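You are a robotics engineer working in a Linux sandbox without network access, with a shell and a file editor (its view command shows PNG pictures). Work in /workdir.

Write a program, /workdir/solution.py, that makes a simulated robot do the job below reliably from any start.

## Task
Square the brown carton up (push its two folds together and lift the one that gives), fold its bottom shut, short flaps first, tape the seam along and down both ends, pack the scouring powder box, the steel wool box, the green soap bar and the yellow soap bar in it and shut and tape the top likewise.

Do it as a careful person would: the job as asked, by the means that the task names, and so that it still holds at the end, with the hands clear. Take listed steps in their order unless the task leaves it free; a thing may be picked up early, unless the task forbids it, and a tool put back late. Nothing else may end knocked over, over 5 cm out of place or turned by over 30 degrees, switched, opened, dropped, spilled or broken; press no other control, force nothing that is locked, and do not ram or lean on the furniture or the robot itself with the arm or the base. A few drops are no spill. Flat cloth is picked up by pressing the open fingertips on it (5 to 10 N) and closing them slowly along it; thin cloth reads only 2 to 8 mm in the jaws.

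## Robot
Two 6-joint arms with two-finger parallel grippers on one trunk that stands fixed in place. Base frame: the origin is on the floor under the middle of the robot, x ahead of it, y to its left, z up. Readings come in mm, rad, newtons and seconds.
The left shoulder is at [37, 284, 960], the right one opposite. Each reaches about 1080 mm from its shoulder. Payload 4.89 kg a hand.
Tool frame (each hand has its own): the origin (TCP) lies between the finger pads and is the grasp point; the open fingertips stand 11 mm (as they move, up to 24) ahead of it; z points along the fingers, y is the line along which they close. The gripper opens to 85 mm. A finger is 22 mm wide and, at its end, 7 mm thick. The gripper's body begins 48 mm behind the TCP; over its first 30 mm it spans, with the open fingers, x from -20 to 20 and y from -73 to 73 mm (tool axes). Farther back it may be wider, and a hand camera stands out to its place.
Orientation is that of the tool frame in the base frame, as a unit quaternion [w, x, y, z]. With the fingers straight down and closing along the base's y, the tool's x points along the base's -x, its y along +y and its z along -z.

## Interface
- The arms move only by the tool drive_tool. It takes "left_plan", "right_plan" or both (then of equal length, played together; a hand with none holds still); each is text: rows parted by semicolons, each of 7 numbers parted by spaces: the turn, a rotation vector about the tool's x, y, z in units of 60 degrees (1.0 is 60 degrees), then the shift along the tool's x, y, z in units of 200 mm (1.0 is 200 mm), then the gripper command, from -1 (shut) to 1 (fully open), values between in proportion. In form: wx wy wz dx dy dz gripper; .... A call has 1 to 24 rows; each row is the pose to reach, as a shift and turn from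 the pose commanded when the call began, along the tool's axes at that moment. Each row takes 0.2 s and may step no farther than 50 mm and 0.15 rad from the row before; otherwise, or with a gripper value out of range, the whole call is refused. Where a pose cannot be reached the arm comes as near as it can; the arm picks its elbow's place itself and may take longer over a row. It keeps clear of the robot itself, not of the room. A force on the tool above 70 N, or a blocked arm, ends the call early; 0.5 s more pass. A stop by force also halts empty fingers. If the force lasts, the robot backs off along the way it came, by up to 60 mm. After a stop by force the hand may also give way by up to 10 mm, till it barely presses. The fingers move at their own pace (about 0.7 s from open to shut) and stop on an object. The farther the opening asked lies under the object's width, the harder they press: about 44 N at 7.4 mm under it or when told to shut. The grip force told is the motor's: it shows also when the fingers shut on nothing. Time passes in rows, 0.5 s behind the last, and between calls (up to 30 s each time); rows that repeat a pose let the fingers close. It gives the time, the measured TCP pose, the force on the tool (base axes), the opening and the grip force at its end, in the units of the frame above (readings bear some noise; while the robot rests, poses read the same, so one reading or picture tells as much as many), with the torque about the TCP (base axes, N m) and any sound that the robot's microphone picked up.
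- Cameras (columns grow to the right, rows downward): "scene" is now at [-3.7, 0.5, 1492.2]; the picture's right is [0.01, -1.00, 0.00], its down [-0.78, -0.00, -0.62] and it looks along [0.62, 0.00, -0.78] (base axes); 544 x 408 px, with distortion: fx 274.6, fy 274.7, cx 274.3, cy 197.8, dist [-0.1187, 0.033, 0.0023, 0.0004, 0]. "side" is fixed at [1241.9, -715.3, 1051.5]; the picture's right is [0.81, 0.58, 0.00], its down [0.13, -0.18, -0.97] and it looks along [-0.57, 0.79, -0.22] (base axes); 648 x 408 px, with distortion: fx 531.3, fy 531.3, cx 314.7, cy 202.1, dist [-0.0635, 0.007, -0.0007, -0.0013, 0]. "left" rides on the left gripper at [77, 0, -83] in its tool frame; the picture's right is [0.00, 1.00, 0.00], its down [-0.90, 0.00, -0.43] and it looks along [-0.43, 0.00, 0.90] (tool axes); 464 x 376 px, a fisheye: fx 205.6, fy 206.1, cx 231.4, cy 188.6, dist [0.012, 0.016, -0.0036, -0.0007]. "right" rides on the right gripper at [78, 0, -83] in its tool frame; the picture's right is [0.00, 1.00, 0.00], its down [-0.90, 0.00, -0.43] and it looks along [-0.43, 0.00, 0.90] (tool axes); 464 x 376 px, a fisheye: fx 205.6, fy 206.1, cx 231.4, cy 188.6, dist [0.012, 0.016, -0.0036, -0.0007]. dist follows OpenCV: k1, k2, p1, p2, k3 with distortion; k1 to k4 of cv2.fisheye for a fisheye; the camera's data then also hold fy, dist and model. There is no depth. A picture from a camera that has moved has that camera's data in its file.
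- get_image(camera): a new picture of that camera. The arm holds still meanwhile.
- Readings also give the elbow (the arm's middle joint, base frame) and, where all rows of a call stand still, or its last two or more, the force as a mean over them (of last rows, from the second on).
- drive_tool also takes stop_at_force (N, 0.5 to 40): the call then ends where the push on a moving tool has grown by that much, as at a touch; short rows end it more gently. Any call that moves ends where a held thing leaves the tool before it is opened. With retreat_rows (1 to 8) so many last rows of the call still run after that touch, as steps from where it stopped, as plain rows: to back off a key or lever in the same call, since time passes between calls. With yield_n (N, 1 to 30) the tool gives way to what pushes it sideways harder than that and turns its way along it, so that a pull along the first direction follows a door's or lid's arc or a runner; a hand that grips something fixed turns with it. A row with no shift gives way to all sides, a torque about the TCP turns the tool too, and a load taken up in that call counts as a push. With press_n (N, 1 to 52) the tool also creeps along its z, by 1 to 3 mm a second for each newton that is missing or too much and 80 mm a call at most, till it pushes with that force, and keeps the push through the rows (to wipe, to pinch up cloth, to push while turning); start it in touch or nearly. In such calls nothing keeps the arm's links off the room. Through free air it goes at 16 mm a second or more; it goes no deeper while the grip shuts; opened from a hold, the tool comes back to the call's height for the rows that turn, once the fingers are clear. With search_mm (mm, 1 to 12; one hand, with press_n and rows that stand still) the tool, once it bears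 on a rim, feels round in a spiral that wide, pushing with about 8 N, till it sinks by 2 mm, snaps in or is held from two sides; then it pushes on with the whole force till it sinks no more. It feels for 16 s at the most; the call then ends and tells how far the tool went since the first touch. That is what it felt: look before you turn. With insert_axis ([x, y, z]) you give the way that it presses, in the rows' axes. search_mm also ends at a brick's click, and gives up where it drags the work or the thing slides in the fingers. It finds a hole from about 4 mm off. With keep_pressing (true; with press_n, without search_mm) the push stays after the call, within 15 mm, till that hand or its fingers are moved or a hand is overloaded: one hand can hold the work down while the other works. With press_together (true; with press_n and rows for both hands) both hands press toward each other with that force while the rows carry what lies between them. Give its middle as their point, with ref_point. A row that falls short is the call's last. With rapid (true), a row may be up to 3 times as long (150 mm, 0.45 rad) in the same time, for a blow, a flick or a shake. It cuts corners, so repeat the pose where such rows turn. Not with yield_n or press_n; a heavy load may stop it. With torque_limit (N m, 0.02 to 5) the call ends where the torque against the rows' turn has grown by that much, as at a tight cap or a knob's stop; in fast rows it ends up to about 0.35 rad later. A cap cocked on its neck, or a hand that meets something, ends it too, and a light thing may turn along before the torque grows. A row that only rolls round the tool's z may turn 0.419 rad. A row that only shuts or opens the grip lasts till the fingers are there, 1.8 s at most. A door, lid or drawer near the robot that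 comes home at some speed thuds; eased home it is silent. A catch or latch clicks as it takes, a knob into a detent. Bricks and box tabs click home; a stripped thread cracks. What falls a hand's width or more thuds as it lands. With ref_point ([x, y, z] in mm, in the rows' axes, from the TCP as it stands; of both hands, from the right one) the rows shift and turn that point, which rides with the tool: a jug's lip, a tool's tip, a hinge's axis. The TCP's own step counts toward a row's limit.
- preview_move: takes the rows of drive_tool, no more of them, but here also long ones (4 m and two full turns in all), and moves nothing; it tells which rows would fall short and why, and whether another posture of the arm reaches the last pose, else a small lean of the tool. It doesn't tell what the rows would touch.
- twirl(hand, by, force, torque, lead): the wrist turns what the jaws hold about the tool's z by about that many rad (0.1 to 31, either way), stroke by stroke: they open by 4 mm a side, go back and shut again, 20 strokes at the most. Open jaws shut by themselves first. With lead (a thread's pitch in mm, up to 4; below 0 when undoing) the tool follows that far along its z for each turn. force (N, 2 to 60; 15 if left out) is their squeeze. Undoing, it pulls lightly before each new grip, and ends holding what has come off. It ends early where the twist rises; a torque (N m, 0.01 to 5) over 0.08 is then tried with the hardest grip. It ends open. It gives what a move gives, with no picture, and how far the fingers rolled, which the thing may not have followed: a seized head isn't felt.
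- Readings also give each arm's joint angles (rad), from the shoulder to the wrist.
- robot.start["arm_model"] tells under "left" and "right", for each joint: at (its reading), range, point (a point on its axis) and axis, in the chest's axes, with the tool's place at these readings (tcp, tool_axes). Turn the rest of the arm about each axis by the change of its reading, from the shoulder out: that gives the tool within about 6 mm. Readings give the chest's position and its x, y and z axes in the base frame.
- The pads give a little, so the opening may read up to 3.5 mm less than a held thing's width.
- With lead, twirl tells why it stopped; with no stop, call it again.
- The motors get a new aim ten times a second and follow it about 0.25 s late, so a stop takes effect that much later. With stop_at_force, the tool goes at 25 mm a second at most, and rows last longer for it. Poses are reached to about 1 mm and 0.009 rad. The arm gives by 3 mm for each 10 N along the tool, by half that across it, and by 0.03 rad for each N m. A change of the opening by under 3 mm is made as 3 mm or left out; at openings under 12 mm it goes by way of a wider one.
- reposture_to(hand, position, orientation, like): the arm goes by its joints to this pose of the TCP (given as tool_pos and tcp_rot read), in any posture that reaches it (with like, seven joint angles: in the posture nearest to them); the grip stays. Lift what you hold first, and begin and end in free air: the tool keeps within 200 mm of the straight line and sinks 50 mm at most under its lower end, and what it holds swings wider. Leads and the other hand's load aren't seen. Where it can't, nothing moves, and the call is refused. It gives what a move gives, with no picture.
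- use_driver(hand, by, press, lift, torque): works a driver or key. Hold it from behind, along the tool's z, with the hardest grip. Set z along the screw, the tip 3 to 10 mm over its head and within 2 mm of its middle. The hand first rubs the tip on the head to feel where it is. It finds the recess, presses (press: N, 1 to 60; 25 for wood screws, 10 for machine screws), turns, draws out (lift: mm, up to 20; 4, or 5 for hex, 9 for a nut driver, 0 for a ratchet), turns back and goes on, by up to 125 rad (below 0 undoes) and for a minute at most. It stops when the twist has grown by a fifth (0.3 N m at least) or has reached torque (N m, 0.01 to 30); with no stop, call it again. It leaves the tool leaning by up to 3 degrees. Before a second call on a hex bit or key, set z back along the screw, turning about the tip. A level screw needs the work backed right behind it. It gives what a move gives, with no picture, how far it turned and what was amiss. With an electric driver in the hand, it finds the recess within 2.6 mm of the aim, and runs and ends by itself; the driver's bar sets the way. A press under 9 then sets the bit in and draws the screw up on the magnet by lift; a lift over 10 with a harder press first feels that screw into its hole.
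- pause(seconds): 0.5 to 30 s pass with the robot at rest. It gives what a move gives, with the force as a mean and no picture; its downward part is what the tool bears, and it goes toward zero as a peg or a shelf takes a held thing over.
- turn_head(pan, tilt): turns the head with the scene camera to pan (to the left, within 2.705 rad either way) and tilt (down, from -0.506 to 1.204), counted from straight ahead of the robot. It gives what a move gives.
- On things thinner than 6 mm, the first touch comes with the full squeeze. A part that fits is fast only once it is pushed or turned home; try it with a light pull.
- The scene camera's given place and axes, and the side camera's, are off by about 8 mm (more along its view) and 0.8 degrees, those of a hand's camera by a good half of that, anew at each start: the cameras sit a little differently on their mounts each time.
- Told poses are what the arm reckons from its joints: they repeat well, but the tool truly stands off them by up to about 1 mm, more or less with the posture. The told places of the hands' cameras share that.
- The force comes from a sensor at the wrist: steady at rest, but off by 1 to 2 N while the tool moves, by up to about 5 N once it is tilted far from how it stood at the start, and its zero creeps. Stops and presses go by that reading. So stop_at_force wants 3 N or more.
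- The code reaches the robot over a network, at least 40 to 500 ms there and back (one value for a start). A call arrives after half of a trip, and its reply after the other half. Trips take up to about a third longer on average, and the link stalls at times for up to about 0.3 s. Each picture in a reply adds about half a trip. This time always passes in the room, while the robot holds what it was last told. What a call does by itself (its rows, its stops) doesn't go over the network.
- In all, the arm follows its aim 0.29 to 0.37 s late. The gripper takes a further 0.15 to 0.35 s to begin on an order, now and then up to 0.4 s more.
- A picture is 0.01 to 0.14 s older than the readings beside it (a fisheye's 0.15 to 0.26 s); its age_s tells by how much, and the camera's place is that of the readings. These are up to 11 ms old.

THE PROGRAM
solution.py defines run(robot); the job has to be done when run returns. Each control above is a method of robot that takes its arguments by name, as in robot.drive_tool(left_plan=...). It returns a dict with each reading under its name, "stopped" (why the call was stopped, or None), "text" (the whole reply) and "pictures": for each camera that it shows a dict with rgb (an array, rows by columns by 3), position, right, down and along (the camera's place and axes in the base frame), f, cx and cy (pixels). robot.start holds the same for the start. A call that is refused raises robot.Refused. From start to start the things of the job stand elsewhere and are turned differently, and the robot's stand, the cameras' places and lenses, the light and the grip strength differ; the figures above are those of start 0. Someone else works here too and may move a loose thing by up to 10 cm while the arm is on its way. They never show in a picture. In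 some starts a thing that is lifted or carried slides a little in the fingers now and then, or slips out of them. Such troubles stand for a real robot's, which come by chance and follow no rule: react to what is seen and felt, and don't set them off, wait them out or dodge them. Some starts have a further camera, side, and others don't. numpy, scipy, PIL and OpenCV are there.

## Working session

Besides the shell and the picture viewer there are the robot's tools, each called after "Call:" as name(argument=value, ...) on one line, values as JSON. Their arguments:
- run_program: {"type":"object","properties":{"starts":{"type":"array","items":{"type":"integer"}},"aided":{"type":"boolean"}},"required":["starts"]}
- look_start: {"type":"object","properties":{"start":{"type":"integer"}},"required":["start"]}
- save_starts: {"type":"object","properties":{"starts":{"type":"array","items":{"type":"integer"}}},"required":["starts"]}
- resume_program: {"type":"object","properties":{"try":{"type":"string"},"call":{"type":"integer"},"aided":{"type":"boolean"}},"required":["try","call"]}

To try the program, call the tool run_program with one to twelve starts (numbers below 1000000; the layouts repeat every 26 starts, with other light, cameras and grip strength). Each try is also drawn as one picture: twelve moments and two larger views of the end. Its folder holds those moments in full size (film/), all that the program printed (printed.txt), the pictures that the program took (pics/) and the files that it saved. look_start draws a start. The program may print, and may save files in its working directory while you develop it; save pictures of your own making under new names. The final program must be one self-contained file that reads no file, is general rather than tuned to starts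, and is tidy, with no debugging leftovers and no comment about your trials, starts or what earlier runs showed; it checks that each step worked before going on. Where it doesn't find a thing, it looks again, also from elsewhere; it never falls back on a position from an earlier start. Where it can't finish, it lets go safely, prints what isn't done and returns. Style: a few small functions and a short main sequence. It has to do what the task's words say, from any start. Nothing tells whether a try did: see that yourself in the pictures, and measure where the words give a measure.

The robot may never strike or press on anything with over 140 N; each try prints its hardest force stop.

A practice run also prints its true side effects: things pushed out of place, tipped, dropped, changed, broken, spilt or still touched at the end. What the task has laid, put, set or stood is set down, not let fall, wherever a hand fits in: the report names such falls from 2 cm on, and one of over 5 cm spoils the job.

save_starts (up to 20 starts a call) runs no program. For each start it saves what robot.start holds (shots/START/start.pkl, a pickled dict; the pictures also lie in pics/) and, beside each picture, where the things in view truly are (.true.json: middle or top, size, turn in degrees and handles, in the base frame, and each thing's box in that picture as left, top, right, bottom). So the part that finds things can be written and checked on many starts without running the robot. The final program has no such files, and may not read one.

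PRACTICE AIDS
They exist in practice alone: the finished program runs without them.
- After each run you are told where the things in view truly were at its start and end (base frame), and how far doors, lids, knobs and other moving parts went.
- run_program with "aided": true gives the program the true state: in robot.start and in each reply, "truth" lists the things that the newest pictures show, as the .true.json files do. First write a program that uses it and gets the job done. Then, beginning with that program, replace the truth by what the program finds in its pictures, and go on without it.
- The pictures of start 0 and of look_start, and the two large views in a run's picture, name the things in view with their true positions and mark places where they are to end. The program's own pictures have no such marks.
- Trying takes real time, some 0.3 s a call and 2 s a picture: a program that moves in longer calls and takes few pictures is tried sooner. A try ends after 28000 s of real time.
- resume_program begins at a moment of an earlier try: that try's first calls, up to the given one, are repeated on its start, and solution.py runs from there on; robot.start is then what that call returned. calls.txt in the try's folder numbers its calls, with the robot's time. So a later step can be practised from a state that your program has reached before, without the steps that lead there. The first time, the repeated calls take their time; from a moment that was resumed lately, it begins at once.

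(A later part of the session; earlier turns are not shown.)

```bash
cd /workdir && cat src/g_plan.py src/h_look.py
```

```text
# ---------------------------------------------------------------- choosing places and holds


def least(margins):
    """A soft minimum, so that the second tightest margin counts too."""
    return -12 * np.logaddexp.reduce(np.array(margins) / -12)


def ease(bot, side, poses, opening, without=(), load=()):
    """The spare reach and room, in mm, for an array of tool poses. Only the fingers may come down to table and tray."""
    joints, margin = joints_for(side, poses)
    near = margin > -30
    centres, radii = body(side, joints[near], opening, load)
    margin[near] = least([margin[near], clearance((centres, radii), bot.obstacles('table', 'tray', *without)),
                          clearance((centres[:, 8:], radii[8:]), bot.solids['table'] + bot.solids['tray'])])
    return margin


def ease_along(bot, side, poses, opening, without=()):
    """The same for ways of the tool; the first axis of poses runs along them."""
    jerk = abs(np.diff(joints_for(side, poses)[0], axis=0)).max((0, -1))
    return np.minimum(ease(bot, side, poses, opening, without).min(0), 200 * (1.4 - jerk))


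def beat_margins(bot, frames, beats, without=()):
    margins = []
    for beat in beats:
        stances = [(side, frames @ T, width, () if width else gun_load(GRASP)) for side, (T, width) in beat.items()]
        margins += [ease(bot, side, poses, opening, without, load) for side, poses, opening, load in stances]
        margins.append(separation(*(body(side, joints_for(side, poses)[0], opening, load)
                                    for side, poses, opening, load in stances)) + 10)
    return margins


def stand_margins(bot, frames, faces, footing, without):
    """How far a thing's faces keep from other things, and how far its footing lies within the table."""
    def placed(frames, points):
        return points @ np.swapaxes(frames[:, :3, :3], 1, 2) + frames[:, None, :3, 3]

    edges = edge_points(faces, point_counts(faces, 14))[0]
    feet = placed(inv(bot.frame('table')) @ frames, footing)
    pillars = [(frame, low - 100 * Z, high + 100 * Z) for frame, low, high in bot.obstacles('table', *without)]
    return [clearance((placed(frames, edges), 0), pillars), (np.divide(TABLE, 2) - abs(feet))[..., :2].min((1, 2))]


def passage_margin(bot, name, goals, faces):
    """How far a thing keeps from the others while it is slid to each of the goals."""
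    ways = np.array([between(bot.frame(name), goal, share) for goal in goals for share in (0.25, 0.5, 0.75)])
    return stand_margins(bot, ways, faces, faces[0], [name])[0].reshape(-1, 3).min(1)


def best_place(bot, margins, guess):
    """The level frame near a guess that leaves the widest margins; the guess itself if that is nearly as good."""
    def merit(rows):
        return least(margins(levels(rows, bot.table))) - norm((rows - row) * (1, 1, 3), axis=1) / 40

    row = np.array([*guess[:2, 3], yaw_of(guess)])
    highest, best = search(merit, row, (60, 60, 30), 9, 300)
    return levels([best if highest > merit(row[None])[0] + 4 else row], bot.table)[0]


def squaring_place(bot):
    def margins(frames):
        return (beat_margins(bot, frames, SQUARING, ['flat carton'])
                + stand_margins(bot, frames, outline, plate((0, -115, 0), 200 * X, 180 * Y), ['flat carton'])
                + [passage_margin(bot, 'flat carton', frames, outline[:1]) + 20])

    outline = [plate((0, -127, 4), 370 * X, 254 * Y), plate((-25, -30, 4), 432 * X, 60 * Y)]
    return best_place(bot, margins, bot.frame('flat carton'))


def working_place(bot, rim):
    """Where the carton can be shut and taped, its rim being at a height."""
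    def margins(frames):
        return (beat_margins(bot, frames @ shift(rim * Z), FOLDING + TAPING, ['carton', 'gun'])
                + stand_margins(bot, frames, [rectangle(228, 158, 4)], rectangle(228, 158), ['carton']))

    return best_place(bot, margins, level(*bot.frame('carton')[:3, 3], -25))


def best_touch(bot, name, way, touches):
    """The hand and the stance with which a thing can be slid along a way; a wide stance steers it best."""
    def margins(side):
        room = clearance(body(side, joints_for(side, poses)[0], 60), bot.obstacles(name, 'table', 'tray')).min(0)
        return np.minimum(ease_along(bot, side, poses, 60, [name]), room - 16)

    poses, sides = np.array(way)[:, None] @ [T for T, _ in touches], bot.free_hands()
    merits = np.interp([margins(side) for side in sides], [-300, -2, 12, 100], [-900, 0, 4, 6])
    merits += [opening for _, opening in touches]
    hand, touch = divmod(merits.argmax(), len(touches))
    return sides[hand], touches[touch]


def grasp_margins(bot, frames):
    return [ease(bot, R, frames @ shift(up * Z) @ GRASP, 50, ['gun']) for up in (0, 40)]


def gun_margins(bot, side, poses, frames):
    """How well the gun lies in frames: free, within the right hand's grasp, and with room for a hand's poses at it."""
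    room, footing = stand_margins(bot, frames, block(*COVERS['gun'][0]) + HANDLE, rectangle(160, 60), ['gun'])
    return [*(np.maximum(margin, margin / 4) for margin in grasp_margins(bot, frames)),
            *(ease(bot, side, frames @ T, 55, ['gun']) for T in poses), room - 25, footing]


def gun_place(bot):
    """Where the right hand can take the gun up: where it lies, or else a place that it can be slid to."""
    start = bot.frame('gun')
    side, (touch, opening) = best_touch(bot, 'gun', [start, start], GUN_TOUCHES)
    if np.min(grasp_margins(bot, start[None])) > 3:
        return start
    if opening < 40:  # a narrow touch at the rim of the roll can only pull it straight
        return start @ shift(-35 * unit(touch[:3, 2] * (1, 1, 0)))
    return best_place(bot, functools.partial(gun_margins, bot, side, [touch]), start)


def laying_place(bot, poses):
    """Where the right hand can lay a fallen gun down by going through poses."""
    margins = functools.partial(gun_margins, bot, R, poses)
    places = np.array([best_place(bot, margins, bot.gun_home @ turn(Z, yaw)) for yaw in range(0, 360, 90)])
    return places[least(margins(places)).argmax()]


def carry_way(start, goal, extent, table, steps):
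    return [rested(between(start, goal, share), extent, table + 10) for share in np.linspace(0, 1, steps)]


def hug_margins(bot, side, wall, frames, extent, judge):
    """How well an arm takes each hug of a wall, with its hand's body clear of the carton."""
    hugs, hand = HUGS[tuple(wall)], hand_spheres(40)[8:]
    own = clearance((hand[:, :3] @ np.swapaxes(hugs[..., :3, :3], 2, 3) + hugs[..., None, :3, 3], hand[:, 3]),
                    [(np.eye(4), *extent)])
    return np.minimum(judge(bot, side, np.array(frames)[:, None, None] @ hugs, 40, ['carton']), own + 15)


def best_hug(bot, start, goal, extent):
    """The best way for both hands to carry the carton between them: its margin and each hand's wall and pose."""
    way, options = np.array(carry_way(start, goal, extent, bot.table, 5)), [(-1000, None)]
    passage = stand_margins(bot, way[1:-1], block(*extent), np.eye(3), ['carton'])[0].min()
    for normal in (X, -X, Y, -Y):
        if (abs(way[:, 2, :3] @ normal) < 0.3).all() and (way[:, 1, :3] @ normal > 0).all():
            walls = {L: normal, R: -normal}
            margins = {side: hug_margins(bot, side, wall, [start @ shift(25 * wall), *way, goal @ shift(25 * wall)],
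                                         extent, ease_along) for side, wall in walls.items()}
            for i in range(3):
                hugs = {side: (wall, HUGS[tuple(wall)][i, margins[side][i].argmax()]) for side, wall in walls.items()}
                options.append((min(passage, *(margins[side][i].max() for side in walls)), hugs))
    return max(options, key=first)


def likely_carries(bot, stops, extent):
    """For each pair of resting frames, the margin of the best hug that suits both."""
    table = np.full((len(stops),) * 2, -1000.0)
    for normal in (X, -X, Y, -Y):
        apt = np.flatnonzero((abs(stops[:, 2, :3] @ normal) < 0.3) & (stops[:, 1, :3] @ normal > 0.2))
        hands = [hug_margins(bot, side, wall, stops[apt] @ shift(15 * wall), extent, ease)
                 for side, wall in ((L, normal), (R, -normal))]
        for i, left, right in zip(apt, *hands):
            shared = np.minimum(np.minimum(left, hands[0]).max(2), np.minimum(right, hands[1]).max(2))
            table[i, apt] = np.maximum(table[i, apt], shared.max(1))
    return np.where(np.einsum('aij,bij->ab', stops[:, :3, :3], stops[:, :3, :3]) > 0.5, table, -1000)


def carry_plan(bot, start, goal, extent):
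    """The frames in which to set the carton down on its way to the goal, that one included."""
    sides = [turn(X, angle) for angle in (0, 90, 180, 270)] + [turn(Y, angle) for angle in (90, 270)]
    rows = np.random.default_rng(0).normal([*(start + goal)[:2, 3] / 2, 0], (50, 50, 360), (900, 3))
    stops = np.array([rested(T @ sides[i % 6], extent, bot.table) for i, T in enumerate(levels(rows, 0))])
    free = np.min(stand_margins(bot, stops, block(*extent), np.vstack(block(*SHUT_BOX)), ['carton']), 0) > 15
    stops = np.array([start, goal, goal @ turn(Z, 180), *stops[free]])
    margins, tried = likely_carries(bot, stops, extent), set()
    while True:
        widths, paths, plans = margins[0], [[0, i] for i in range(len(stops))], []
        for carries in range(1, 5):
            plans += [(min(widths[end], 20) - 5 * carries, paths[end]) for end in (1, 2)]
            onward = np.minimum(widths[:, None], margins)
            widths, paths = onward.max(0), [paths[a] + [b] for b, a in enumerate(onward.argmax(0))]
        path = max(plans)[1]
        untried = set(zip(path, path[1:])) - tried
        if not untried:
            return list(stops[path[1:]])
        for a, b in untried:
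            margins[a, b] = min(margins[a, b], best_hug(bot, stops[a], stops[b], extent)[0])
        tried |= untried


# ---------------------------------------------------------------- looking

FINDERS = {'tray': (find_tray, 0.4), 'flat carton': (find_flat_carton, 0.45), 'gun': (find_gun, 0.5),
           **{name: (functools.partial(find_good, name), 0.5) for name in GOODS}}


def look_at(bot, side, target, distance, swing, slant=30):
    """A picture of a target by a hand's camera, at a slant and swung round by an angle from its shoulder's side."""
    if side not in bot.free_hands():
        return bot.look(side)
    home = unit((SHOULDER * MIRROR[side] - target) * (1, 1, 0))
    options = np.array(list(itertools.product(range(-60, 61, 20), range(-5, 56, 10), (0, 60, 120))))
    sights = [(leaning(at(turn(Z, swing + round_by), home), lean), distance + more) for round_by, lean, more in options]
    poses = [pose(target - far * sight, sight, home) for sight, far in sights] @ turn(Y, 13) @ shift(-HAND_CAMERA)
    joints, slack = joints_for(side, poses)
    margins = np.minimum(np.minimum(slack, bot.room(side, joints)), 45)
    bot.travel(side, poses[np.argmax(margins - abs(options - (0, slant, 0)) @ (0.1, 0.2, 0.1))],
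               None if side in bot.loads else 85)
    bot.idle.add(side)
    return bot.look(side)


def views(bot, sides, target, distance):
    """Gives ever more pictures of a target, taken from elsewhere, and the share of the usual score that will do."""
    pictures = []
    for swing, share in ((0, 1), (35, 0.8), (-35, 0.7)):
        pictures += [look_at(bot, side, target, distance + 2 * abs(swing), swing) for side in sides]
        yield pictures, share


def middle(bot, name):
    frame, low, high = bot.solids[name][0]
    return at(frame, np.add(low, high) / 2)


def locate(bot, names, distance):
    """Finds things anew, round the places where they were last."""
    target = middle(bot, names[0])
    side = min(bot.free_hands(), key=lambda s: norm(bot.aim[s][:3, 3] - target) + norm(SHOULDER * MIRROR[s] - target))
    for pictures, share in views(bot, [side], target, distance):
        found = {name: FINDERS[name][0](pictures, bot.table, middle(bot, name), 200) for name in names}
        for name, (score, frame) in found.items():
            if score > share * FINDERS[name][1]:
                bot.note(name, frame)
        names = [name for name in names if bot.frame(name) is not found[name][1]]
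        if not names:
            return
    raise Trouble(f'the {names[0]} is not to be seen')


def confirm(bot, name, side):
    """Looks from where a hand is whether a thing still lies where it was found."""
    find, needed = FINDERS[name]
    score, frame = find([bot.look(side)], bot.table, middle(bot, name), 150)
    moved = gap(bot.frame(name), frame)[0] > 22
    if score > needed and not moved:
        bot.note(name, frame)
    elif bot.failures < 2 and (moved or score < needed / 2):
        raise Trouble(f'the {name} is no longer where it was')


def locate_carton(bot, corners=(90,), doubt=2):
    """Finds the erected carton anew; gives the angle at its fold A, for which guesses and a doubt are given."""
    guess, *extent = bot.solids['carton'][0]
    for pictures, share in views(bot, (L, R), middle(bot, 'carton'), 400):
        score, frame, found = max((find_carton(pictures, bot.table, guess, extent, corner, (wide, doubt))
                                   for wide in (8, 45) for corner in corners), key=first)
        if score > share * 0.5:
            outline = np.vstack(carton_faces(np.eye(4), extent, found))
            bot.note('carton', frame, [extent, (outline.min(0), outline.max(0))])
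            return found
    raise Trouble('the carton is not to be seen')


def feel_table(bot):
    """The height of the table, felt at a bare place."""
    places = at(bot.frame('table'), list(itertools.product(range(-560, 300, 30), range(-360, 130, 30), [0])))
    poses = np.array([pressing(place, -X, 15, 20)[0] for place in places])
    margins = np.array([np.minimum(ease(bot, side, poses, 20), clearance((places[:, None], 0), bot.obstacles('table')))
                        for side in (L, R)])
    hand, best = divmod(margins.argmax(), len(places))
    side = (L, R)[hand]
    bot.travel(side, shift(40 * Z) @ poses[best], 20)
    if not bot.move({side: shift(-40 * Z) @ poses[best]}, stop_at_force=4):
        raise Trouble('the table is not to be felt')
    height = bot.table + bot.aim[side][2, 3] - poses[best, 2, 3]
    bot.rise(side)
    bot.park(side)
    return height


def map_table(bot, pictures):
    table = find_table(pictures, bot.table)[1]
    leaflet = find_leaflet(pictures, table)[1]
    if table[:3, 1] @ leaflet[:3, 1] < 0:
        table = table @ turn(Z, 180)
    bot.note('clutter, wall and shelf', bot.note('table', table))
    bot.note('leaflet', leaflet @ turn(X, -25))
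    for name, (find, _) in FINDERS.items():
        near = (middle(bot, 'tray'), 150) if name in GOODS else (table[:3, 3], 600)
        bot.note(name, find(pictures[:1] if name == 'gun' else pictures, bot.table, *near)[1])


def survey(bot):
    bot.move({side: shift((1090 - bot.aim[side][2, 3]) * Z) @ bot.aim[side] for side in (L, R)})
    bot.move(PARKED)
    bot.robot.turn_head(pan=0, tilt=0.8)
    for side in (L, R):
        sights = [(Picture(bot.robot.start['pictures'][side]), tool_pose(bot.robot.start, side)),
                  (bot.look(side), bot.tool(side))]
        bot.corrections[side] = max((camera_correction(*sight) for sight in sights), key=first)[1]
    pictures = [bot.look(camera) for camera in ('scene', L, R)]
    map_table(bot, pictures)
    bot.table = feel_table(bot)
    map_table(bot, pictures)
    locate(bot, ['tray', *GOODS], 330)
```

Call:
run_program(starts=[130,131,132,133,134,135,136,137,138,139,140,141])

```text
start 130: the program ran to its end; ended at 1133 s after 461 calls; force stops 0; side effects: none; picture: runs/082_start130/film.png
truly, at the start (base frame, mm): brown carton middle [721.0, -1.0, 740.0], turned -21.0 degrees; scouring powder box middle [392.0, 129.0, 761.0], turned -12.0 degrees; brown carton inside top [705.0, -42.0, 816.0], turned -21.0 degrees; steel wool box middle [490.0, 111.0, 760.0], turned -8.0 degrees; green soap bar middle [368.0, 8.0, 757.0], turned -9.0 degrees; yellow soap bar middle [467.0, -11.0, 757.0], turned -14.0 degrees; checked towel middle [518.0, 438.0, 763.0], its own corners [[431.0, 485.0, 739.0], [526.0, 427.0, 739.0], [617.0, 388.0, 739.0], [498.0, 525.0, 739.0]], 23% lying open; brown carton front bottom flap middle [689.0, -84.0, 740.0], turned to 0.0 degrees (shut 90.0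, open 0.0); brown carton back bottom flap middle [829.0, -137.0, 749.0], turned to 0.0 degrees (shut 90.0, open 0.0); brown carton left bottom flap middle [658.0, -67.0, 746.0], turned to 0.0 degrees (shut 90.0, open 0.0); carton leaflet middle [864.0, 337.0, 870.0], turned -3.0 degrees; blue tray middle [429.0, 59.0, 744.0], turned -11.0 degrees; brown carton right bottom flap middle [863.0, -146.0, 742.0], turned to -0.0 degrees (shut 90.0, open 0.0); brown carton left top flap middle [719.0, 91.0, 746.0], turned to 0.0 degrees (shut 90.0, open 0.0); brown carton front top flap middle [753.0, 82.0, 740.0], turned to 0.0 degrees (shut 90.0, open 0.0); brown carton left wall middle [688.0, 12.0, 746.0], turned to 2.0 degrees (shut 90.0, open 0.0)
truly, at the end (base frame, mm): brown carton middle [670.0, -83.0, 790.0], turned 153.0 degrees; scouring powder box middle [740.0, -34.0, 764.0], turned -118.0 degrees; brown carton inside top [704.0, -14.0, 746.0], turned 153.0 degrees; steel wool box middle [654.0, 10.0, 763.0], turned -117.0 degrees; green soap bar middle [744.0, -37.0, 798.0], turned 63.0 degrees; yellow soap bar middle [655.0, 8.0, 796.0], turned 62.0 degrees; checked towel middle [518.0, 438.0, 763.0], its own corners [[431.0, 485.0, 739.0], [526.0, 427.0, 739.0], [617.0, 388.0, 739.0], [498.0, 525.0, 739.0]], 23% lying open; blue tray middle [429.0, 59.0, 744.0], turned -11.0 degrees; brown carton right top flap middle [638.0, 20.0, 837.0], turned to 90.0 degrees (shut 90.0, open 0.0)
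truly, parts that move: brown carton front bottom flap turns from 90 (shut) to 0 (open) degrees: 0 at the start, 0 to 90.3 on the way, 90 at the end; brown carton back bottom flap turns from 90 (shut) to 0 (open) degrees: 0 at the start, -0.3 to 90.4 on the way, 90 at the end; brown carton left bottom flap turns from 90 (shut) to 0 (open) degrees: 0 at the start, 0 to 98.2 on the way, 89.7 at the end; brown carton right bottom flap turns from 90 (shut) to 0 (open) degrees: -0 at the start, -0.1 to 92.9 on the way, 89.7 at the end; brown carton left top flap turns from 90 (shut) to 0 (open) degrees: 0 at the start, 0 to 92.2 on the way, 90 at the end; brown carton front top flap turns from 90 (shut) to 0 (open) degrees: 0 at the start, 0 to 90.3 on the way, 90.3 at the end; brown carton left wall turns from 90 (shut) to 0 (open) degrees: 2 at the start, 2 to 135 on the way, 89.5 at the end; brown carton back wall turns from 90 (shut) to 0 (open) degrees: 178 at the start, 45 to 178 on the way, 90.5 at the end
Trying again, since a hand met something where it should move freely.
The carton is packed and taped shut.

start 131: the program ran to its end; ended at 1189 s after 465 calls; force stops 0; side effects: none; picture: runs/082_start131/film.png
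truly, at the start (base frame, mm): brown carton middle [791.0, -155.0, 740.0], turned -42.0 degrees; scouring powder box middle [678.0, 153.0, 761.0], turned -48.0 degrees; brown carton inside top [761.0, -188.0, 816.0], turned -42.0 degrees; steel wool box middle [746.0, 80.0, 760.0], turned -44.0 degrees; green soap bar middle [587.0, 68.0, 757.0], turned -45.0 degrees; yellow soap bar middle [656.0, -5.0, 757.0], turned -50.0 degrees; blue tray middle [667.0, 74.0, 744.0], turned -47.0 degrees; brown carton back bottom flap middle [843.0, -321.0, 749.0], turned to 0.0 degrees (shut 90.0, open 0.0); brown carton front bottom flap middle [731.0, -221.0, 740.0], turned to 0.0 degrees (shut 90.0, open 0.0); brown carton left bottom flap middle [708.0, -194.0, 746.0], turned to 0.0 degrees (shut 90.0, open 0.0); brown carton right bottom flap middle [872.0, -342.0, 742.0], turned to -0.0 degrees (shut 90.0, open 0.0); brown carton back wall middle [902.0, -255.0, 749.0], turned to 178.0 degrees (shut 90.0, open 0.0); brown carton left wall middle [765.0, -131.0, 746.0], turned to 2.0 degrees (shut 90.0, open 0.0); brown carton right wall middle [929.0, -279.0, 742.0], turned to 2.0 degrees (shut 90.0, open 0.0)
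truly, at the end (base frame, mm): brown carton middle [729.0, -234.0, 790.0], turned 154.0 degrees; scouring powder box middle [803.0, -186.0, 764.0], turned -117.0 degrees; brown carton inside top [763.0, -165.0, 746.0], turned 154.0 degrees; steel wool box middle [714.0, -140.0, 763.0], turned 63.0 degrees; green soap bar middle [810.0, -189.0, 798.0], turned -117.0 degrees; yellow soap bar middle [718.0, -141.0, 796.0], turned -116.0 degrees; brown carton front top flap middle [746.0, -199.0, 841.0], turned to 90.2 degrees (shut 90.0, open 0.0); brown carton right top flap middle [696.0, -132.0, 837.0], turned to 90.0 degrees (shut 90.0, open 0.0)
truly, parts that move: brown carton back bottom flap turns from 90 (shut) to 0 (open) degrees: 0 at the start, 0 to 90.3 on the way, 90 at the end; brown carton front bottom flap turns from 90 (shut) to 0 (open) degrees: 0 at the start, 0 to 90.3 on the way, 90 at the end; brown carton left bottom flap turns from 90 (shut) to 0 (open) degrees: 0 at the start, 0 to 97.4 on the way, 89.7 at the end; brown carton right bottom flap turns from 90 (shut) to 0 (open) degrees: -0 at the start, -0.1 to 92.9 on the way, 89.7 at the end; brown carton back wall turns from 90 (shut) to 0 (open) degrees: 178 at the start, 45 to 178 on the way, 90.6 at the end; brown carton left wall turns from 90 (shut) to 0 (open) degrees: 2 at the start, 2 to 135 on the way, 89.4 at the end; brown carton right wall turns from 90 (shut) to 0 (open) degrees: 2 at the start, 2 to 135 on the way, 89.4 at the end; brown carton left top flap turns from 90 (shut) to 0 (open) degrees: 0 at the start, 0 to 93 on the way, 90 at the end
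The carton is packed and taped shut.

start 132: the program ran to its end; ended at 1240 s after 450 calls; force stops 0; side effects: none; picture: runs/082_start132/film.png
truly, at the start (base frame, mm): brown carton middle [691.0, 37.0, 744.0], turned 2.0 degrees; scouring powder box middle [392.0, 93.0, 765.0], turned -2.0 degrees; brown carton inside top [692.0, -8.0, 821.0], turned 2.0 degrees; steel wool box middle [492.0, 91.0, 764.0], turned 2.0 degrees; green soap bar middle [389.0, -31.0, 761.0], turned 1.0 degrees; yellow soap bar middle [489.0, -33.0, 761.0], turned -4.0 degrees; carton leaflet middle [842.0, 350.0, 875.0], turned 1.0 degrees; checked towel middle [481.0, 416.0, 768.0], its own corners [[390.0, 456.0, 743.0], [490.0, 406.0, 743.0], [583.0, 374.0, 743.0], [454.0, 501.0, 743.0]], 23% lying open; brown carton left bottom flap middle [658.0, -49.0, 751.0], turned to 0.0 degrees (shut 90.0, open 0.0); brown carton left top flap middle [653.0, 121.0, 751.0], turned to 0.0 degrees (shut 90.0, open 0.0); brown carton front bottom flap middle [693.0, -52.0, 744.0], turned to 0.0 degrees (shut 90.0, open 0.0); brown carton front top flap middle [688.0, 125.0, 744.0], turned to 0.0 degrees (shut 90.0, open 0.0); brown carton back bottom flap middle [843.0, -48.0, 753.0], turned to 0.0 degrees (shut 90.0, open 0.0); brown carton left wall middle [656.0, 36.0, 751.0], turned to 2.0 degrees (shut 90.0, open 0.0); brown carton back top flap middle [838.0, 130.0, 753.0], turned to 0.0 degrees (shut 90.0, open 0.0); brown carton right bottom flap middle [878.0, -43.0, 747.0], turned to -0.0 degrees (shut 90.0, open 0.0)
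truly, at the end (base frame, mm): brown carton middle [749.0, 89.0, 795.0], turned -25.0 degrees; scouring powder box middle [757.0, 0.0, 768.0], turned -115.0 degrees; brown carton inside top [716.0, 20.0, 750.0], turned -25.0 degrees; steel wool box middle [665.0, 44.0, 767.0], turned -115.0 degrees; green soap bar middle [760.0, 0.0, 802.0], turned 65.0 degrees; yellow soap bar middle [670.0, 42.0, 800.0], turned 64.0 degrees; checked towel middle [481.0, 416.0, 768.0], its own corners [[390.0, 456.0, 743.0], [490.0, 406.0, 743.0], [583.0, 374.0, 743.0], [454.0, 501.0, 743.0]], 23% lying open; brown carton left top flap middle [651.0, 51.0, 842.0], turned to 89.9 degrees (shut 90.0, open 0.0); brown carton left wall middle [616.0, 67.0, 795.0], turned to 89.4 degrees (shut 90.0, open 0.0)
truly, parts that move: brown carton left bottom flap turns from 90 (shut) to 0 (open) degrees: 0 at the start, 0 to 96.8 on the way, 89.7 at the end; brown carton left top flap turns from 90 (shut) to 0 (open) degrees: 0 at the start, 0 to 98.7 on the way, 89.9 at the end; brown carton front bottom flap turns from 90 (shut) to 0 (open) degrees: 0 at the start, 0 to 90.3 on the way, 90 at the end; brown carton front top flap turns from 90 (shut) to 0 (open) degrees: 0 at the start, -0.3 to 90.4 on the way, 90.3 at the end; brown carton back bottom flap turns from 90 (shut) to 0 (open) degrees: 0 at the start, -0.4 to 90.3 on the way, 90 at the end; brown carton left wall turns from 90 (shut) to 0 (open) degrees: 2 at the start, 2 to 135 on the way, 89.4 at the end; brown carton back top flap turns from 90 (shut) to 0 (open) degrees: 0 at the start, -0.4 to 90.3 on the way, 90.2 at the end; brown carton right bottom flap turns from 90 (shut) to 0 (open) degrees: -0 at the start, -0.1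 to 91.5 on the way, 89.7 at the end
The carton is packed and taped shut.

start 133: the program ran to its end; ended at 1219 s after 427 calls; force stops 0; side effects: none; picture: runs/082_start133/film.png
truly, at the start (base frame, mm): brown carton middle [759.0, -161.0, 735.0], turned -49.0 degrees; scouring powder box middle [602.0, 150.0, 756.0], turned -46.0 degrees; brown carton inside top [725.0, -190.0, 812.0], turned -49.0 degrees; steel wool box middle [672.0, 79.0, 755.0], turned -42.0 degrees; green soap bar middle [514.0, 62.0, 752.0], turned -43.0 degrees; yellow soap bar middle [585.0, -9.0, 752.0], turned -48.0 degrees; blue tray middle [593.0, 70.0, 740.0], turned -45.0 degrees; brown carton left bottom flap middle [671.0, -190.0, 742.0], turned to 0.0 degrees (shut 90.0, open 0.0); brown carton front bottom flap middle [692.0, -219.0, 735.0], turned to 0.0 degrees (shut 90.0, open 0.0); checked towel middle [882.0, 279.0, 759.0], its own corners [[848.0, 372.0, 734.0], [881.0, 266.0, 734.0], [923.0, 177.0, 734.0], [924.0, 358.0, 734.0]], 23% lying open; brown carton back bottom flap middle [790.0, -332.0, 744.0], turned to 0.0 degrees (shut 90.0, open 0.0); brown carton left top flap middle [800.0, -79.0, 742.0], turned to 0.0 degrees (shut 90.0, open 0.0); brown carton left wall middle [736.0, -134.0, 742.0], turned to 2.0 degrees (shut 90.0, open 0.0); brown carton front top flap middle [826.0, -103.0, 735.0], turned to 0.0 degrees (shut 90.0, open 0.0); brown carton back wall middle [857.0, -274.0, 744.0], turned to 178.0 degrees (shut 90.0, open 0.0)
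truly, at the end (base frame, mm): brown carton middle [695.0, -250.0, 786.0], turned 155.0 degrees; scouring powder box middle [761.0, -198.0, 760.0], turned -115.0 degrees; brown carton inside top [727.0, -181.0, 741.0], turned 155.0 degrees; steel wool box middle [675.0, -157.0, 759.0], turned 65.0 degrees; green soap bar middle [764.0, -198.0, 794.0], turned -115.0 degrees; yellow soap bar middle [682.0, -160.0, 792.0], turned 66.0 degrees; brown carton front top flap middle [711.0, -216.0, 836.0], turned to 90.2 degrees (shut 90.0, open 0.0); brown carton right top flap middle [659.0, -149.0, 833.0], turned to 90.0 degrees (shut 90.0, open 0.0); brown carton right wall middle [624.0, -133.0, 786.0], turned to 89.0 degrees (shut 90.0, open 0.0)
truly, parts that move: brown carton left bottom flap turns from 90 (shut) to 0 (open) degrees: 0 at the start, 0 to 98.3 on the way, 89.7 at the end; brown carton front bottom flap turns from 90 (shut) to 0 (open) degrees: 0 at the start, 0 to 90.3 on the way, 90 at the end; brown carton back bottom flap turns from 90 (shut) to 0 (open) degrees: 0 at the start, -0.6 to 90.4 on the way, 90 at the end; brown carton left top flap turns from 90 (shut) to 0 (open) degrees: 0 at the start, 0 to 92.3 on the way, 90 at the end; brown carton left wall turns from 90 (shut) to 0 (open) degrees: 2 at the start, 2 to 135 on the way, 89 at the end; brown carton front top flap turns from 90 (shut) to 0 (open) degrees: 0 at the start, 0 to 90.3 on the way, 90.2 at the end; brown carton back wall turns from 90 (shut) to 0 (open) degrees: 178 at the start, 45 to 178 on the way, 91 at the end; brown carton back top flap turns from 90 (shut) to 0 (open) degrees: 0 at the start, -0.9 to 90.4 on the way, 90.3 at the end
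The carton is packed and taped shut.

start 134: the program ran to its end; ended at 1218 s after 448 calls; force stops 0; side effects: none; picture: runs/082_start134/film.png
truly, at the start (base frame, mm): brown carton middle [738.0, -68.0, 746.0], turned -30.0 degrees; scouring powder box middle [409.0, 50.0, 767.0], turned -11.0 degrees; brown carton inside top [715.0, -107.0, 822.0], turned -30.0 degrees; steel wool box middle [507.0, 32.0, 766.0], turned -7.0 degrees; green soap bar middle [386.0, -72.0, 763.0], turned -8.0 degrees; yellow soap bar middle [485.0, -90.0, 763.0], turned -13.0 degrees; checked towel middle [532.0, 352.0, 769.0], its own corners [[444.0, 398.0, 745.0], [540.0, 341.0, 745.0], [631.0, 303.0, 745.0], [511.0, 439.0, 745.0]], 23% lying open; carton leaflet middle [903.0, 252.0, 876.0], turned 0.0 degrees; brown carton left top flap middle [751.0, 23.0, 752.0], turned to 0.0 degrees (shut 90.0, open 0.0); brown carton front top flap middle [783.0, 8.0, 746.0], turned to 0.0 degrees (shut 90.0, open 0.0); brown carton left wall middle [708.0, -51.0, 752.0], turned to 2.0 degrees (shut 90.0, open 0.0); brown carton left bottom flap middle [665.0, -124.0, 752.0], turned to 0.0 degrees (shut 90.0, open 0.0); blue tray middle [447.0, -20.0, 750.0], turned -10.0 degrees; brown carton front bottom flap middle [693.0, -145.0, 746.0], turned to 0.0 degrees (shut 90.0, open 0.0); brown carton back top flap middle [912.0, -68.0, 755.0], turned to 0.0 degrees (shut 90.0, open 0.0)
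truly, at the end (base frame, mm): brown carton middle [689.0, -199.0, 796.0], turned 151.0 degrees; scouring powder box middle [765.0, -152.0, 770.0], turned -120.0 degrees; brown carton inside top [727.0, -132.0, 752.0], turned 151.0 degrees; steel wool box middle [680.0, -103.0, 769.0], turned -119.0 degrees; green soap bar middle [770.0, -154.0, 804.0], turned 60.0 degrees; yellow soap bar middle [680.0, -103.0, 802.0], turned -120.0 degrees; checked towel middle [532.0, 352.0, 769.0], its own corners [[444.0, 398.0, 745.0], [540.0, 341.0, 745.0], [631.0, 303.0, 745.0], [511.0, 439.0, 745.0]], 23% lying open; brown carton front top flap middle [708.0, -165.0, 847.0], turned to 90.2 degrees (shut 90.0, open 0.0)
truly, parts that move: brown carton left top flap turns from 90 (shut) to 0 (open) degrees: 0 at the start, 0 to 92.5 on the way, 89.9 at the end; brown carton front top flap turns from 90 (shut) to 0 (open) degrees: 0 at the start, 0 to 90.3 on the way, 90.2 at the end; brown carton left wall turns from 90 (shut) to 0 (open) degrees: 2 at the start, 2 to 135 on the way, 88.7 at the end; brown carton left bottom flap turns from 90 (shut) to 0 (open) degrees: 0 at the start, 0 to 98.1 on the way, 89.7 at the end; brown carton front bottom flap turns from 90 (shut) to 0 (open) degrees: 0 at the start, 0 to 90.3 on the way, 90 at the end; brown carton back top flap turns from 90 (shut) to 0 (open) degrees: 0 at the start, -1.2 to 90.4 on the way, 90.3 at the end; brown carton back bottom flap turns from 90 (shut) to 0 (open) degrees: 0 at the start, -0.4 to 90.4 on the way, 90 at the end; brown carton right bottom flap turns from 90 (shut) to 0 (open) degrees: -0 at the start, -0 to 92.4 on the way, 89.7 at the end
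The carton is packed and taped shut.

start 135: the program ran to its end; ended at 1202 s after 450 calls; force stops 0; side effects: none; picture: runs/082_start135/film.png
truly, at the start (base frame, mm): scouring powder box middle [371.0, 113.0, 766.0], turned -3.0 degrees; brown carton inside top [680.0, -12.0, 821.0], turned -10.0 degrees; steel wool box middle [471.0, 110.0, 765.0], turned 1.0 degrees; green soap bar middle [367.0, -11.0, 762.0], turned 0.0 degrees; yellow soap bar middle [467.0, -14.0, 762.0], turned -5.0 degrees; carton leaflet middle [849.0, 317.0, 875.0], turned 1.0 degrees; checked towel middle [480.0, 414.0, 768.0], its own corners [[390.0, 456.0, 744.0], [488.0, 404.0, 743.0], [581.0, 370.0, 744.0], [455.0, 500.0, 744.0]], 23% lying open; brown carton left bottom flap middle [638.0, -46.0, 751.0], turned to 0.0 degrees (shut 90.0, open 0.0); brown carton front bottom flap middle [672.0, -56.0, 744.0], turned to 0.0 degrees (shut 90.0, open 0.0); brown carton left top flap middle [667.0, 121.0, 751.0], turned to 0.0 degrees (shut 90.0, open 0.0); brown carton front top flap middle [702.0, 119.0, 744.0], turned to 0.0 degrees (shut 90.0, open 0.0); brown carton back bottom flap middle [820.0, -81.0, 754.0], turned to 0.0 degrees (shut 90.0, open 0.0); brown carton back top flap middle [850.0, 94.0, 754.0], turned to 0.0 degrees (shut 90.0, open 0.0); brown carton left wall middle [652.0, 38.0, 751.0], turned to 2.0 degrees (shut 90.0, open 0.0)
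truly, at the end (base frame, mm): brown carton middle [688.0, -134.0, 795.0], turned 152.0 degrees; scouring powder box middle [764.0, -86.0, 769.0], turned -119.0 degrees; brown carton inside top [725.0, -66.0, 750.0], turned 152.0 degrees; steel wool box middle [675.0, -38.0, 768.0], turned -119.0 degrees; green soap bar middle [766.0, -86.0, 803.0], turned 61.0 degrees; yellow soap bar middle [679.0, -40.0, 801.0], turned -119.0 degrees; checked towel middle [480.0, 414.0, 768.0], its own corners [[390.0, 456.0, 744.0], [488.0, 404.0, 743.0], [581.0, 370.0, 744.0], [455.0, 500.0, 744.0]], 23% lying open; blue tray middle [419.0, 49.0, 749.0], turned -2.0 degrees
truly, parts that move: brown carton left bottom flap turns from 90 (shut) to 0 (open) degrees: 0 at the start, 0 to 99.5 on the way, 89.7 at the end; brown carton front bottom flap turns from 90 (shut) to 0 (open) degrees: 0 at the start, 0 to 90.3 on the way, 90 at the end; brown carton left top flap turns from 90 (shut) to 0 (open) degrees: 0 at the start, 0 to 92.1 on the way, 90 at the end; brown carton front top flap turns from 90 (shut) to 0 (open) degrees: 0 at the start, 0 to 90.3 on the way, 90.2 at the end; brown carton back bottom flap turns from 90 (shut) to 0 (open) degrees: 0 at the start, -0.2 to 90.5 on the way, 90 at the end; brown carton back top flap turns from 90 (shut) to 0 (open) degrees: 0 at the start, -1 to 90.4 on the way, 90.3 at the end; brown carton left wall turns from 90 (shut) to 0 (open) degrees: 2 at the start, 2 to 135 on the way, 90.2 at the end; brown carton right bottom flap turns from 90 (shut) to 0 (open) degrees: -0 at the start, -0 to 93.3 on the way, 89.7 at the end
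The carton is packed and taped shut.

start 136: the program ran to its end; ended at 1136 s after 466 calls; force stops 0; side effects: none; picture: runs/082_start136/film.png
truly, at the start (base frame, mm): brown carton middle [711.0, -17.0, 738.0], turned -1.0 degrees; scouring powder box middle [423.0, 109.0, 760.0], turned -4.0 degrees; brown carton inside top [710.0, -62.0, 815.0], turned -1.0 degrees; steel wool box middle [523.0, 104.0, 759.0], turned 0.0 degrees; green soap bar middle [417.0, -15.0, 756.0], turned -1.0 degrees; yellow soap bar middle [517.0, -20.0, 756.0], turned -6.0 degrees; checked towel middle [542.0, 427.0, 762.0], its own corners [[455.0, 474.0, 738.0], [550.0, 416.0, 737.0], [641.0, 377.0, 738.0], [522.0, 514.0, 738.0]], 23% lying open; brown carton left top flap middle [678.0, 69.0, 745.0], turned to 0.0 degrees (shut 90.0, open 0.0); brown carton left bottom flap middle [674.0, -101.0, 745.0], turned to 0.0 degrees (shut 90.0, open 0.0); brown carton front top flap middle [713.0, 72.0, 738.0], turned to 0.0 degrees (shut 90.0, open 0.0); brown carton front bottom flap middle [709.0, -106.0, 738.0], turned to 0.0 degrees (shut 90.0, open 0.0); blue tray middle [470.0, 44.0, 743.0], turned -3.0 degrees; carton leaflet middle [904.0, 352.0, 869.0], turned -7.0 degrees; brown carton left wall middle [676.0, -16.0, 745.0], turned to 2.0 degrees (shut 90.0, open 0.0); brown carton back bottom flap middle [859.0, -109.0, 748.0], turned to 0.0 degrees (shut 90.0, open 0.0); brown carton back top flap middle [863.0, 68.0, 748.0], turned to 0.0 degrees (shut 90.0, open 0.0)
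truly, at the end (base frame, mm): brown carton middle [695.0, -103.0, 789.0], turned 155.0 degrees; scouring powder box middle [768.0, -52.0, 763.0], turned -115.0 degrees; brown carton inside top [728.0, -33.0, 744.0], turned 155.0 degrees; steel wool box middle [679.0, -10.0, 762.0], turned -116.0 degrees; green soap bar middle [771.0, -55.0, 797.0], turned 64.0 degrees; yellow soap bar middle [681.0, -11.0, 795.0], turned -116.0 degrees; checked towel middle [542.0, 427.0, 762.0], its own corners [[455.0, 474.0, 738.0], [550.0, 416.0, 737.0], [641.0, 377.0, 738.0], [522.0, 514.0, 738.0]], 23% lying open
truly, parts that move: brown carton left top flap turns from 90 (shut) to 0 (open) degrees: 0 at the start, 0 to 92.5 on the way, 90 at the end; brown carton left bottom flap turns from 90 (shut) to 0 (open) degrees: 0 at the start, 0 to 97.4 on the way, 89.7 at the end; brown carton front top flap turns from 90 (shut) to 0 (open) degrees: 0 at the start, 0 to 90.3 on the way, 90.2 at the end; brown carton front bottom flap turns from 90 (shut) to 0 (open) degrees: 0 at the start, 0 to 90.3 on the way, 90 at the end; brown carton left wall turns from 90 (shut) to 0 (open) degrees: 2 at the start, 2 to 135 on the way, 89.7 at the end; brown carton back bottom flap turns from 90 (shut) to 0 (open) degrees: 0 at the start, 0 to 90.4 on the way, 90 at the end; brown carton back top flap turns from 90 (shut) to 0 (open) degrees: 0 at the start, -1 to 90.5 on the way, 90.3 at the end; brown carton right top flap turns from 90 (shut) to 0 (open) degrees: -0 at the start, -0 to 97.8 on the way, 90 at the end
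The carton is packed and taped shut.

start 137: the program ran to its end; ended at 1131 s after 443 calls; force stops 0; side effects: none; picture: runs/082_start137/film.png
truly, at the start (base frame, mm): brown carton middle [691.0, -57.0, 739.0], turned -6.0 degrees; scouring powder box middle [373.0, 93.0, 760.0], turned -3.0 degrees; brown carton inside top [686.0, -102.0, 815.0], turned -6.0 degrees; steel wool box middle [473.0, 89.0, 759.0], turned 1.0 degrees; green soap bar middle [368.0, -31.0, 756.0], turned 0.0 degrees; yellow soap bar middle [468.0, -35.0, 756.0], turned -5.0 degrees; brown carton left bottom flap middle [647.0, -138.0, 745.0], turned to 0.0 degrees (shut 90.0, open 0.0); carton leaflet middle [847.0, 302.0, 870.0], turned -2.0 degrees; brown carton front bottom flap middle [682.0, -146.0, 739.0], turned to 0.0 degrees (shut 90.0, open 0.0); brown carton left top flap middle [665.0, 31.0, 745.0], turned to 0.0 degrees (shut 90.0, open 0.0); brown carton front top flap middle [700.0, 31.0, 739.0], turned to 0.0 degrees (shut 90.0, open 0.0); brown carton left wall middle [656.0, -53.0, 745.0], turned to 2.0 degrees (shut 90.0, open 0.0); brown carton back top flap middle [849.0, 15.0, 748.0], turned to 0.0 degrees (shut 90.0, open 0.0); checked towel middle [499.0, 398.0, 762.0], its own corners [[410.0, 441.0, 738.0], [508.0, 388.0, 738.0], [600.0, 353.0, 738.0], [475.0, 484.0, 738.0]], 23% lying open; blue tray middle [420.0, 29.0, 743.0], turned -2.0 degrees; brown carton back bottom flap middle [831.0, -161.0, 748.0], turned to 0.0 degrees (shut 90.0, open 0.0)
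truly, at the end (base frame, mm): brown carton middle [753.0, 14.0, 789.0], turned -35.0 degrees; scouring powder box middle [743.0, -73.0, 763.0], turned -125.0 degrees; brown carton inside top [709.0, -49.0, 745.0], turned -35.0 degrees; steel wool box middle [662.0, -15.0, 762.0], turned -125.0 degrees; green soap bar middle [746.0, -74.0, 797.0], turned 55.0 degrees; yellow soap bar middle [665.0, -18.0, 795.0], turned 55.0 degrees; checked towel middle [499.0, 398.0, 762.0], its own corners [[410.0, 441.0, 738.0], [508.0, 388.0, 738.0], [600.0, 353.0, 738.0], [475.0, 484.0, 738.0]], 23% lying open
truly, parts that move: brown carton left bottom flap turns from 90 (shut) to 0 (open) degrees: 0 at the start, 0 to 98.7 on the way, 89.7 at the end; brown carton front bottom flap turns from 90 (shut) to 0 (open) degrees: 0 at the start, 0 to 90.3 on the way, 90 at the end; brown carton left top flap turns from 90 (shut) to 0 (open) degrees: 0 at the start, 0 to 98.5 on the way, 90 at the end; brown carton front top flap turns from 90 (shut) to 0 (open) degrees: 0 at the start, 0 to 90.4 on the way, 90.3 at the end; brown carton left wall turns from 90 (shut) to 0 (open) degrees: 2 at the start, 2 to 135 on the way, 89.5 at the end; brown carton back top flap turns from 90 (shut) to 0 (open) degrees: 0 at the start, -1 to 90.3 on the way, 90.2 at the end; brown carton back bottom flap turns from 90 (shut) to 0 (open) degrees: 0 at the start, -0.1 to 90.4 on the way, 90 at the end; brown carton back wall turns from 90 (shut) to 0 (open) degrees: 178 at the start, 45 to 178 on the way, 90.5 at the end
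The carton is packed and taped shut.

start 138: the program ran to its end; ended at 1111 s after 452 calls; force stops 0; side effects: none; picture: runs/082_start138/film.png
truly, at the start (base frame, mm): scouring powder box middle [354.0, 205.0, 763.0], turned 2.0 degrees; brown carton inside top [701.0, 54.0, 819.0], turned -9.0 degrees; steel wool box middle [454.0, 211.0, 762.0], turned 6.0 degrees; green soap bar middle [361.0, 82.0, 759.0], turned 5.0 degrees; yellow soap bar middle [461.0, 87.0, 759.0], turned 0.0 degrees; carton leaflet middle [817.0, 464.0, 873.0], turned 4.0 degrees; brown carton left top flap middle [685.0, 188.0, 749.0], turned to 0.0 degrees (shut 90.0, open 0.0); checked towel middle [439.0, 519.0, 766.0], its own corners [[345.0, 552.0, 741.0], [449.0, 509.0, 741.0], [544.0, 485.0, 741.0], [405.0, 601.0, 741.0]], 23% lying open; brown carton front top flap middle [721.0, 186.0, 742.0], turned to 0.0 degrees (shut 90.0, open 0.0); brown carton left bottom flap middle [660.0, 20.0, 749.0], turned to 0.0 degrees (shut 90.0, open 0.0); brown carton front bottom flap middle [694.0, 11.0, 742.0], turned to 0.0 degrees (shut 90.0, open 0.0); brown carton left wall middle [673.0, 104.0, 749.0], turned to 2.0 degrees (shut 90.0, open 0.0); blue tray middle [407.0, 146.0, 747.0], turned 3.0 degrees; brown carton back top flap middle [869.0, 164.0, 751.0], turned to 0.0 degrees (shut 90.0, open 0.0); brown carton back bottom flap middle [843.0, -11.0, 751.0], turned to 0.0 degrees (shut 90.0, open 0.0)
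truly, at the end (base frame, mm): brown carton middle [724.0, 144.0, 793.0], turned -26.0 degrees; scouring powder box middle [730.0, 54.0, 766.0], turned -116.0 degrees; brown carton inside top [690.0, 75.0, 748.0], turned -26.0 degrees; steel wool box middle [644.0, 98.0, 765.0], turned 63.0 degrees; green soap bar middle [733.0, 52.0, 800.0], turned 63.0 degrees; yellow soap bar middle [647.0, 96.0, 798.0], turned -116.0 degrees; checked towel middle [439.0, 519.0, 766.0], its own corners [[345.0, 552.0, 741.0], [449.0, 509.0, 741.0], [544.0, 485.0, 741.0], [405.0, 601.0, 741.0]], 23% lying open; brown carton left top flap middle [625.0, 107.0, 839.0], turned to 90.0 degrees (shut 90.0, open 0.0); brown carton left wall middle [590.0, 124.0, 793.0], turned to 89.6 degrees (shut 90.0, open 0.0); blue tray middle [407.0, 146.0, 747.0], turned 3.0 degrees; brown carton front top flap middle [707.0, 110.0, 843.0], turned to 90.3 degrees (shut 90.0, open 0.0); brown carton back top flap middle [674.0, 40.0, 843.0], turned to 90.3 degrees (shut 90.0, open 0.0); brown carton left bottom flap middle [625.0, 107.0, 746.0], turned to 89.7 degrees (shut 90.0, open 0.0)
truly, parts that move: brown carton left top flap turns from 90 (shut) to 0 (open) degrees: 0 at the start, 0 to 99 on the way, 90 at the end; brown carton front top flap turns from 90 (shut) to 0 (open) degrees: 0 at the start, -0.9 to 90.5 on the way, 90.3 at the end; brown carton left bottom flap turns from 90 (shut) to 0 (open) degrees: 0 at the start, 0 to 93.4 on the way, 89.7 at the end; brown carton front bottom flap turns from 90 (shut) to 0 (open) degrees: 0 at the start, -0.2 to 90.5 on the way, 90 at the end; brown carton left wall turns from 90 (shut) to 0 (open) degrees: 2 at the start, 2 to 135 on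 the way, 89.6 at the end; brown carton back top flap turns from 90 (shut) to 0 (open) degrees: 0 at the start, -0.7 to 90.3 on the way, 90.3 at the end; brown carton back bottom flap turns from 90 (shut) to 0 (open) degrees: 0 at the start, 0 to 90.3 on the way, 90 at the end; brown carton back wall turns from 90 (shut) to 0 (open) degrees: 178 at the start, 45 to 178 on the way, 90.4 at the end
The carton is packed and taped shut.

start 139: the program ran to its end; ended at 1089 s after 415 calls; force stops 0; side effects: none; picture: runs/082_start139/film.png
truly, at the start (base frame, mm): brown carton middle [837.0, -180.0, 737.0], turned -119.0 degrees; scouring powder box middle [899.0, 143.0, 758.0], turned -88.0 degrees; brown carton inside top [798.0, -158.0, 814.0], turned -119.0 degrees; steel wool box middle [905.0, 43.0, 757.0], turned -84.0 degrees; green soap bar middle [776.0, 136.0, 754.0], turned -85.0 degrees; yellow soap bar middle [781.0, 36.0, 754.0], turned -90.0 degrees; brown carton right bottom flap middle [672.0, -300.0, 740.0], turned to -0.0 degrees (shut 90.0, open 0.0); brown carton back bottom flap middle [686.0, -267.0, 746.0], turned to 0.0 degrees (shut 90.0, open 0.0); brown carton back wall middle [764.0, -311.0, 746.0], turned to 178.0 degrees (shut 90.0, open 0.0); brown carton front bottom flap middle [759.0, -136.0, 737.0], turned to 0.0 degrees (shut 90.0, open 0.0); brown carton back top flap middle [841.0, -354.0, 746.0], turned to 0.0 degrees (shut 90.0, open 0.0); brown carton left bottom flap middle [780.0, -108.0, 744.0], turned to 0.0 degrees (shut 90.0, open 0.0); blue tray middle [840.0, 90.0, 742.0], turned -87.0 degrees
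truly, at the end (base frame, mm): brown carton middle [712.0, -220.0, 788.0], turned 153.0 degrees; scouring powder box middle [787.0, -172.0, 761.0], turned -117.0 degrees; brown carton inside top [746.0, -151.0, 743.0], turned 153.0 degrees; steel wool box middle [694.0, -125.0, 760.0], turned 63.0 degrees; green soap bar middle [790.0, -174.0, 795.0], turned -117.0 degrees; yellow soap bar middle [700.0, -127.0, 793.0], turned 63.0 degrees; brown carton front top flap middle [729.0, -186.0, 838.0], turned to 90.2 degrees (shut 90.0, open 0.0); brown carton right top flap middle [680.0, -117.0, 834.0], turned to 90.0 degrees (shut 90.0, open 0.0)
truly, parts that move: brown carton right bottom flap turns from 90 (shut) to 0 (open) degrees: -0 at the start, -0.4 to 93.2 on the way, 89.7 at the end; brown carton back bottom flap turns from 90 (shut) to 0 (open) degrees: 0 at the start, -0.3 to 90.5 on the way, 90 at the end; brown carton back wall turns from 90 (shut) to 0 (open) degrees: 178 at the start, 45 to 178 on the way, 90.6 at the end; brown carton front bottom flap turns from 90 (shut) to 0 (open) degrees: 0 at the start, 0 to 90.3 on the way, 90 at the end; brown carton back top flap turns from 90 (shut) to 0 (open) degrees: 0 at the start, -0.8 to 90.5 on the way, 90.3 at the end; brown carton left bottom flap turns from 90 (shut) to 0 (open) degrees: 0 at the start, 0 to 97.6 on the way, 89.7 at the end; brown carton left wall turns from 90 (shut) to 0 (open) degrees: 2 at the start, 2 to 135 on the way, 89.4 at the end; brown carton left top flap turns from 90 (shut) to 0 (open) degrees: 0 at the start, 0 to 92.6 on the way, 90 at the end
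The carton is packed and taped shut.

start 140: the program ran to its end; ended at 1107 s after 407 calls; force stops 0; side effects: none; picture: runs/082_start140/film.png
truly, at the start (base frame, mm): brown carton middle [706.0, -158.0, 749.0], turned -83.0 degrees; scouring powder box middle [884.0, 152.0, 770.0], turned -92.0 degrees; brown carton inside top [662.0, -164.0, 826.0], turned -83.0 degrees; steel wool box middle [882.0, 52.0, 769.0], turned -88.0 degrees; green soap bar middle [760.0, 154.0, 766.0], turned -89.0 degrees; yellow soap bar middle [758.0, 54.0, 766.0], turned -94.0 degrees; brown carton back bottom flap middle [636.0, -318.0, 758.0], turned to 0.0 degrees (shut 90.0, open 0.0); brown carton front bottom flap middle [618.0, -169.0, 749.0], turned to 0.0 degrees (shut 90.0, open 0.0); brown carton left bottom flap middle [618.0, -134.0, 755.0], turned to 0.0 degrees (shut 90.0, open 0.0); brown carton right bottom flap middle [644.0, -352.0, 751.0], turned to -0.0 degrees (shut 90.0, open 0.0); brown carton back wall middle [724.0, -307.0, 758.0], turned to 178.0 degrees (shut 90.0, open 0.0); brown carton left wall middle [702.0, -123.0, 755.0], turned to 2.0 degrees (shut 90.0, open 0.0); brown carton right wall middle [729.0, -342.0, 751.0], turned to 2.0 degrees (shut 90.0, open 0.0); blue tray middle [821.0, 103.0, 754.0], turned -91.0 degrees; brown carton back top flap middle [813.0, -296.0, 758.0], turned to 0.0 degrees (shut 90.0, open 0.0)
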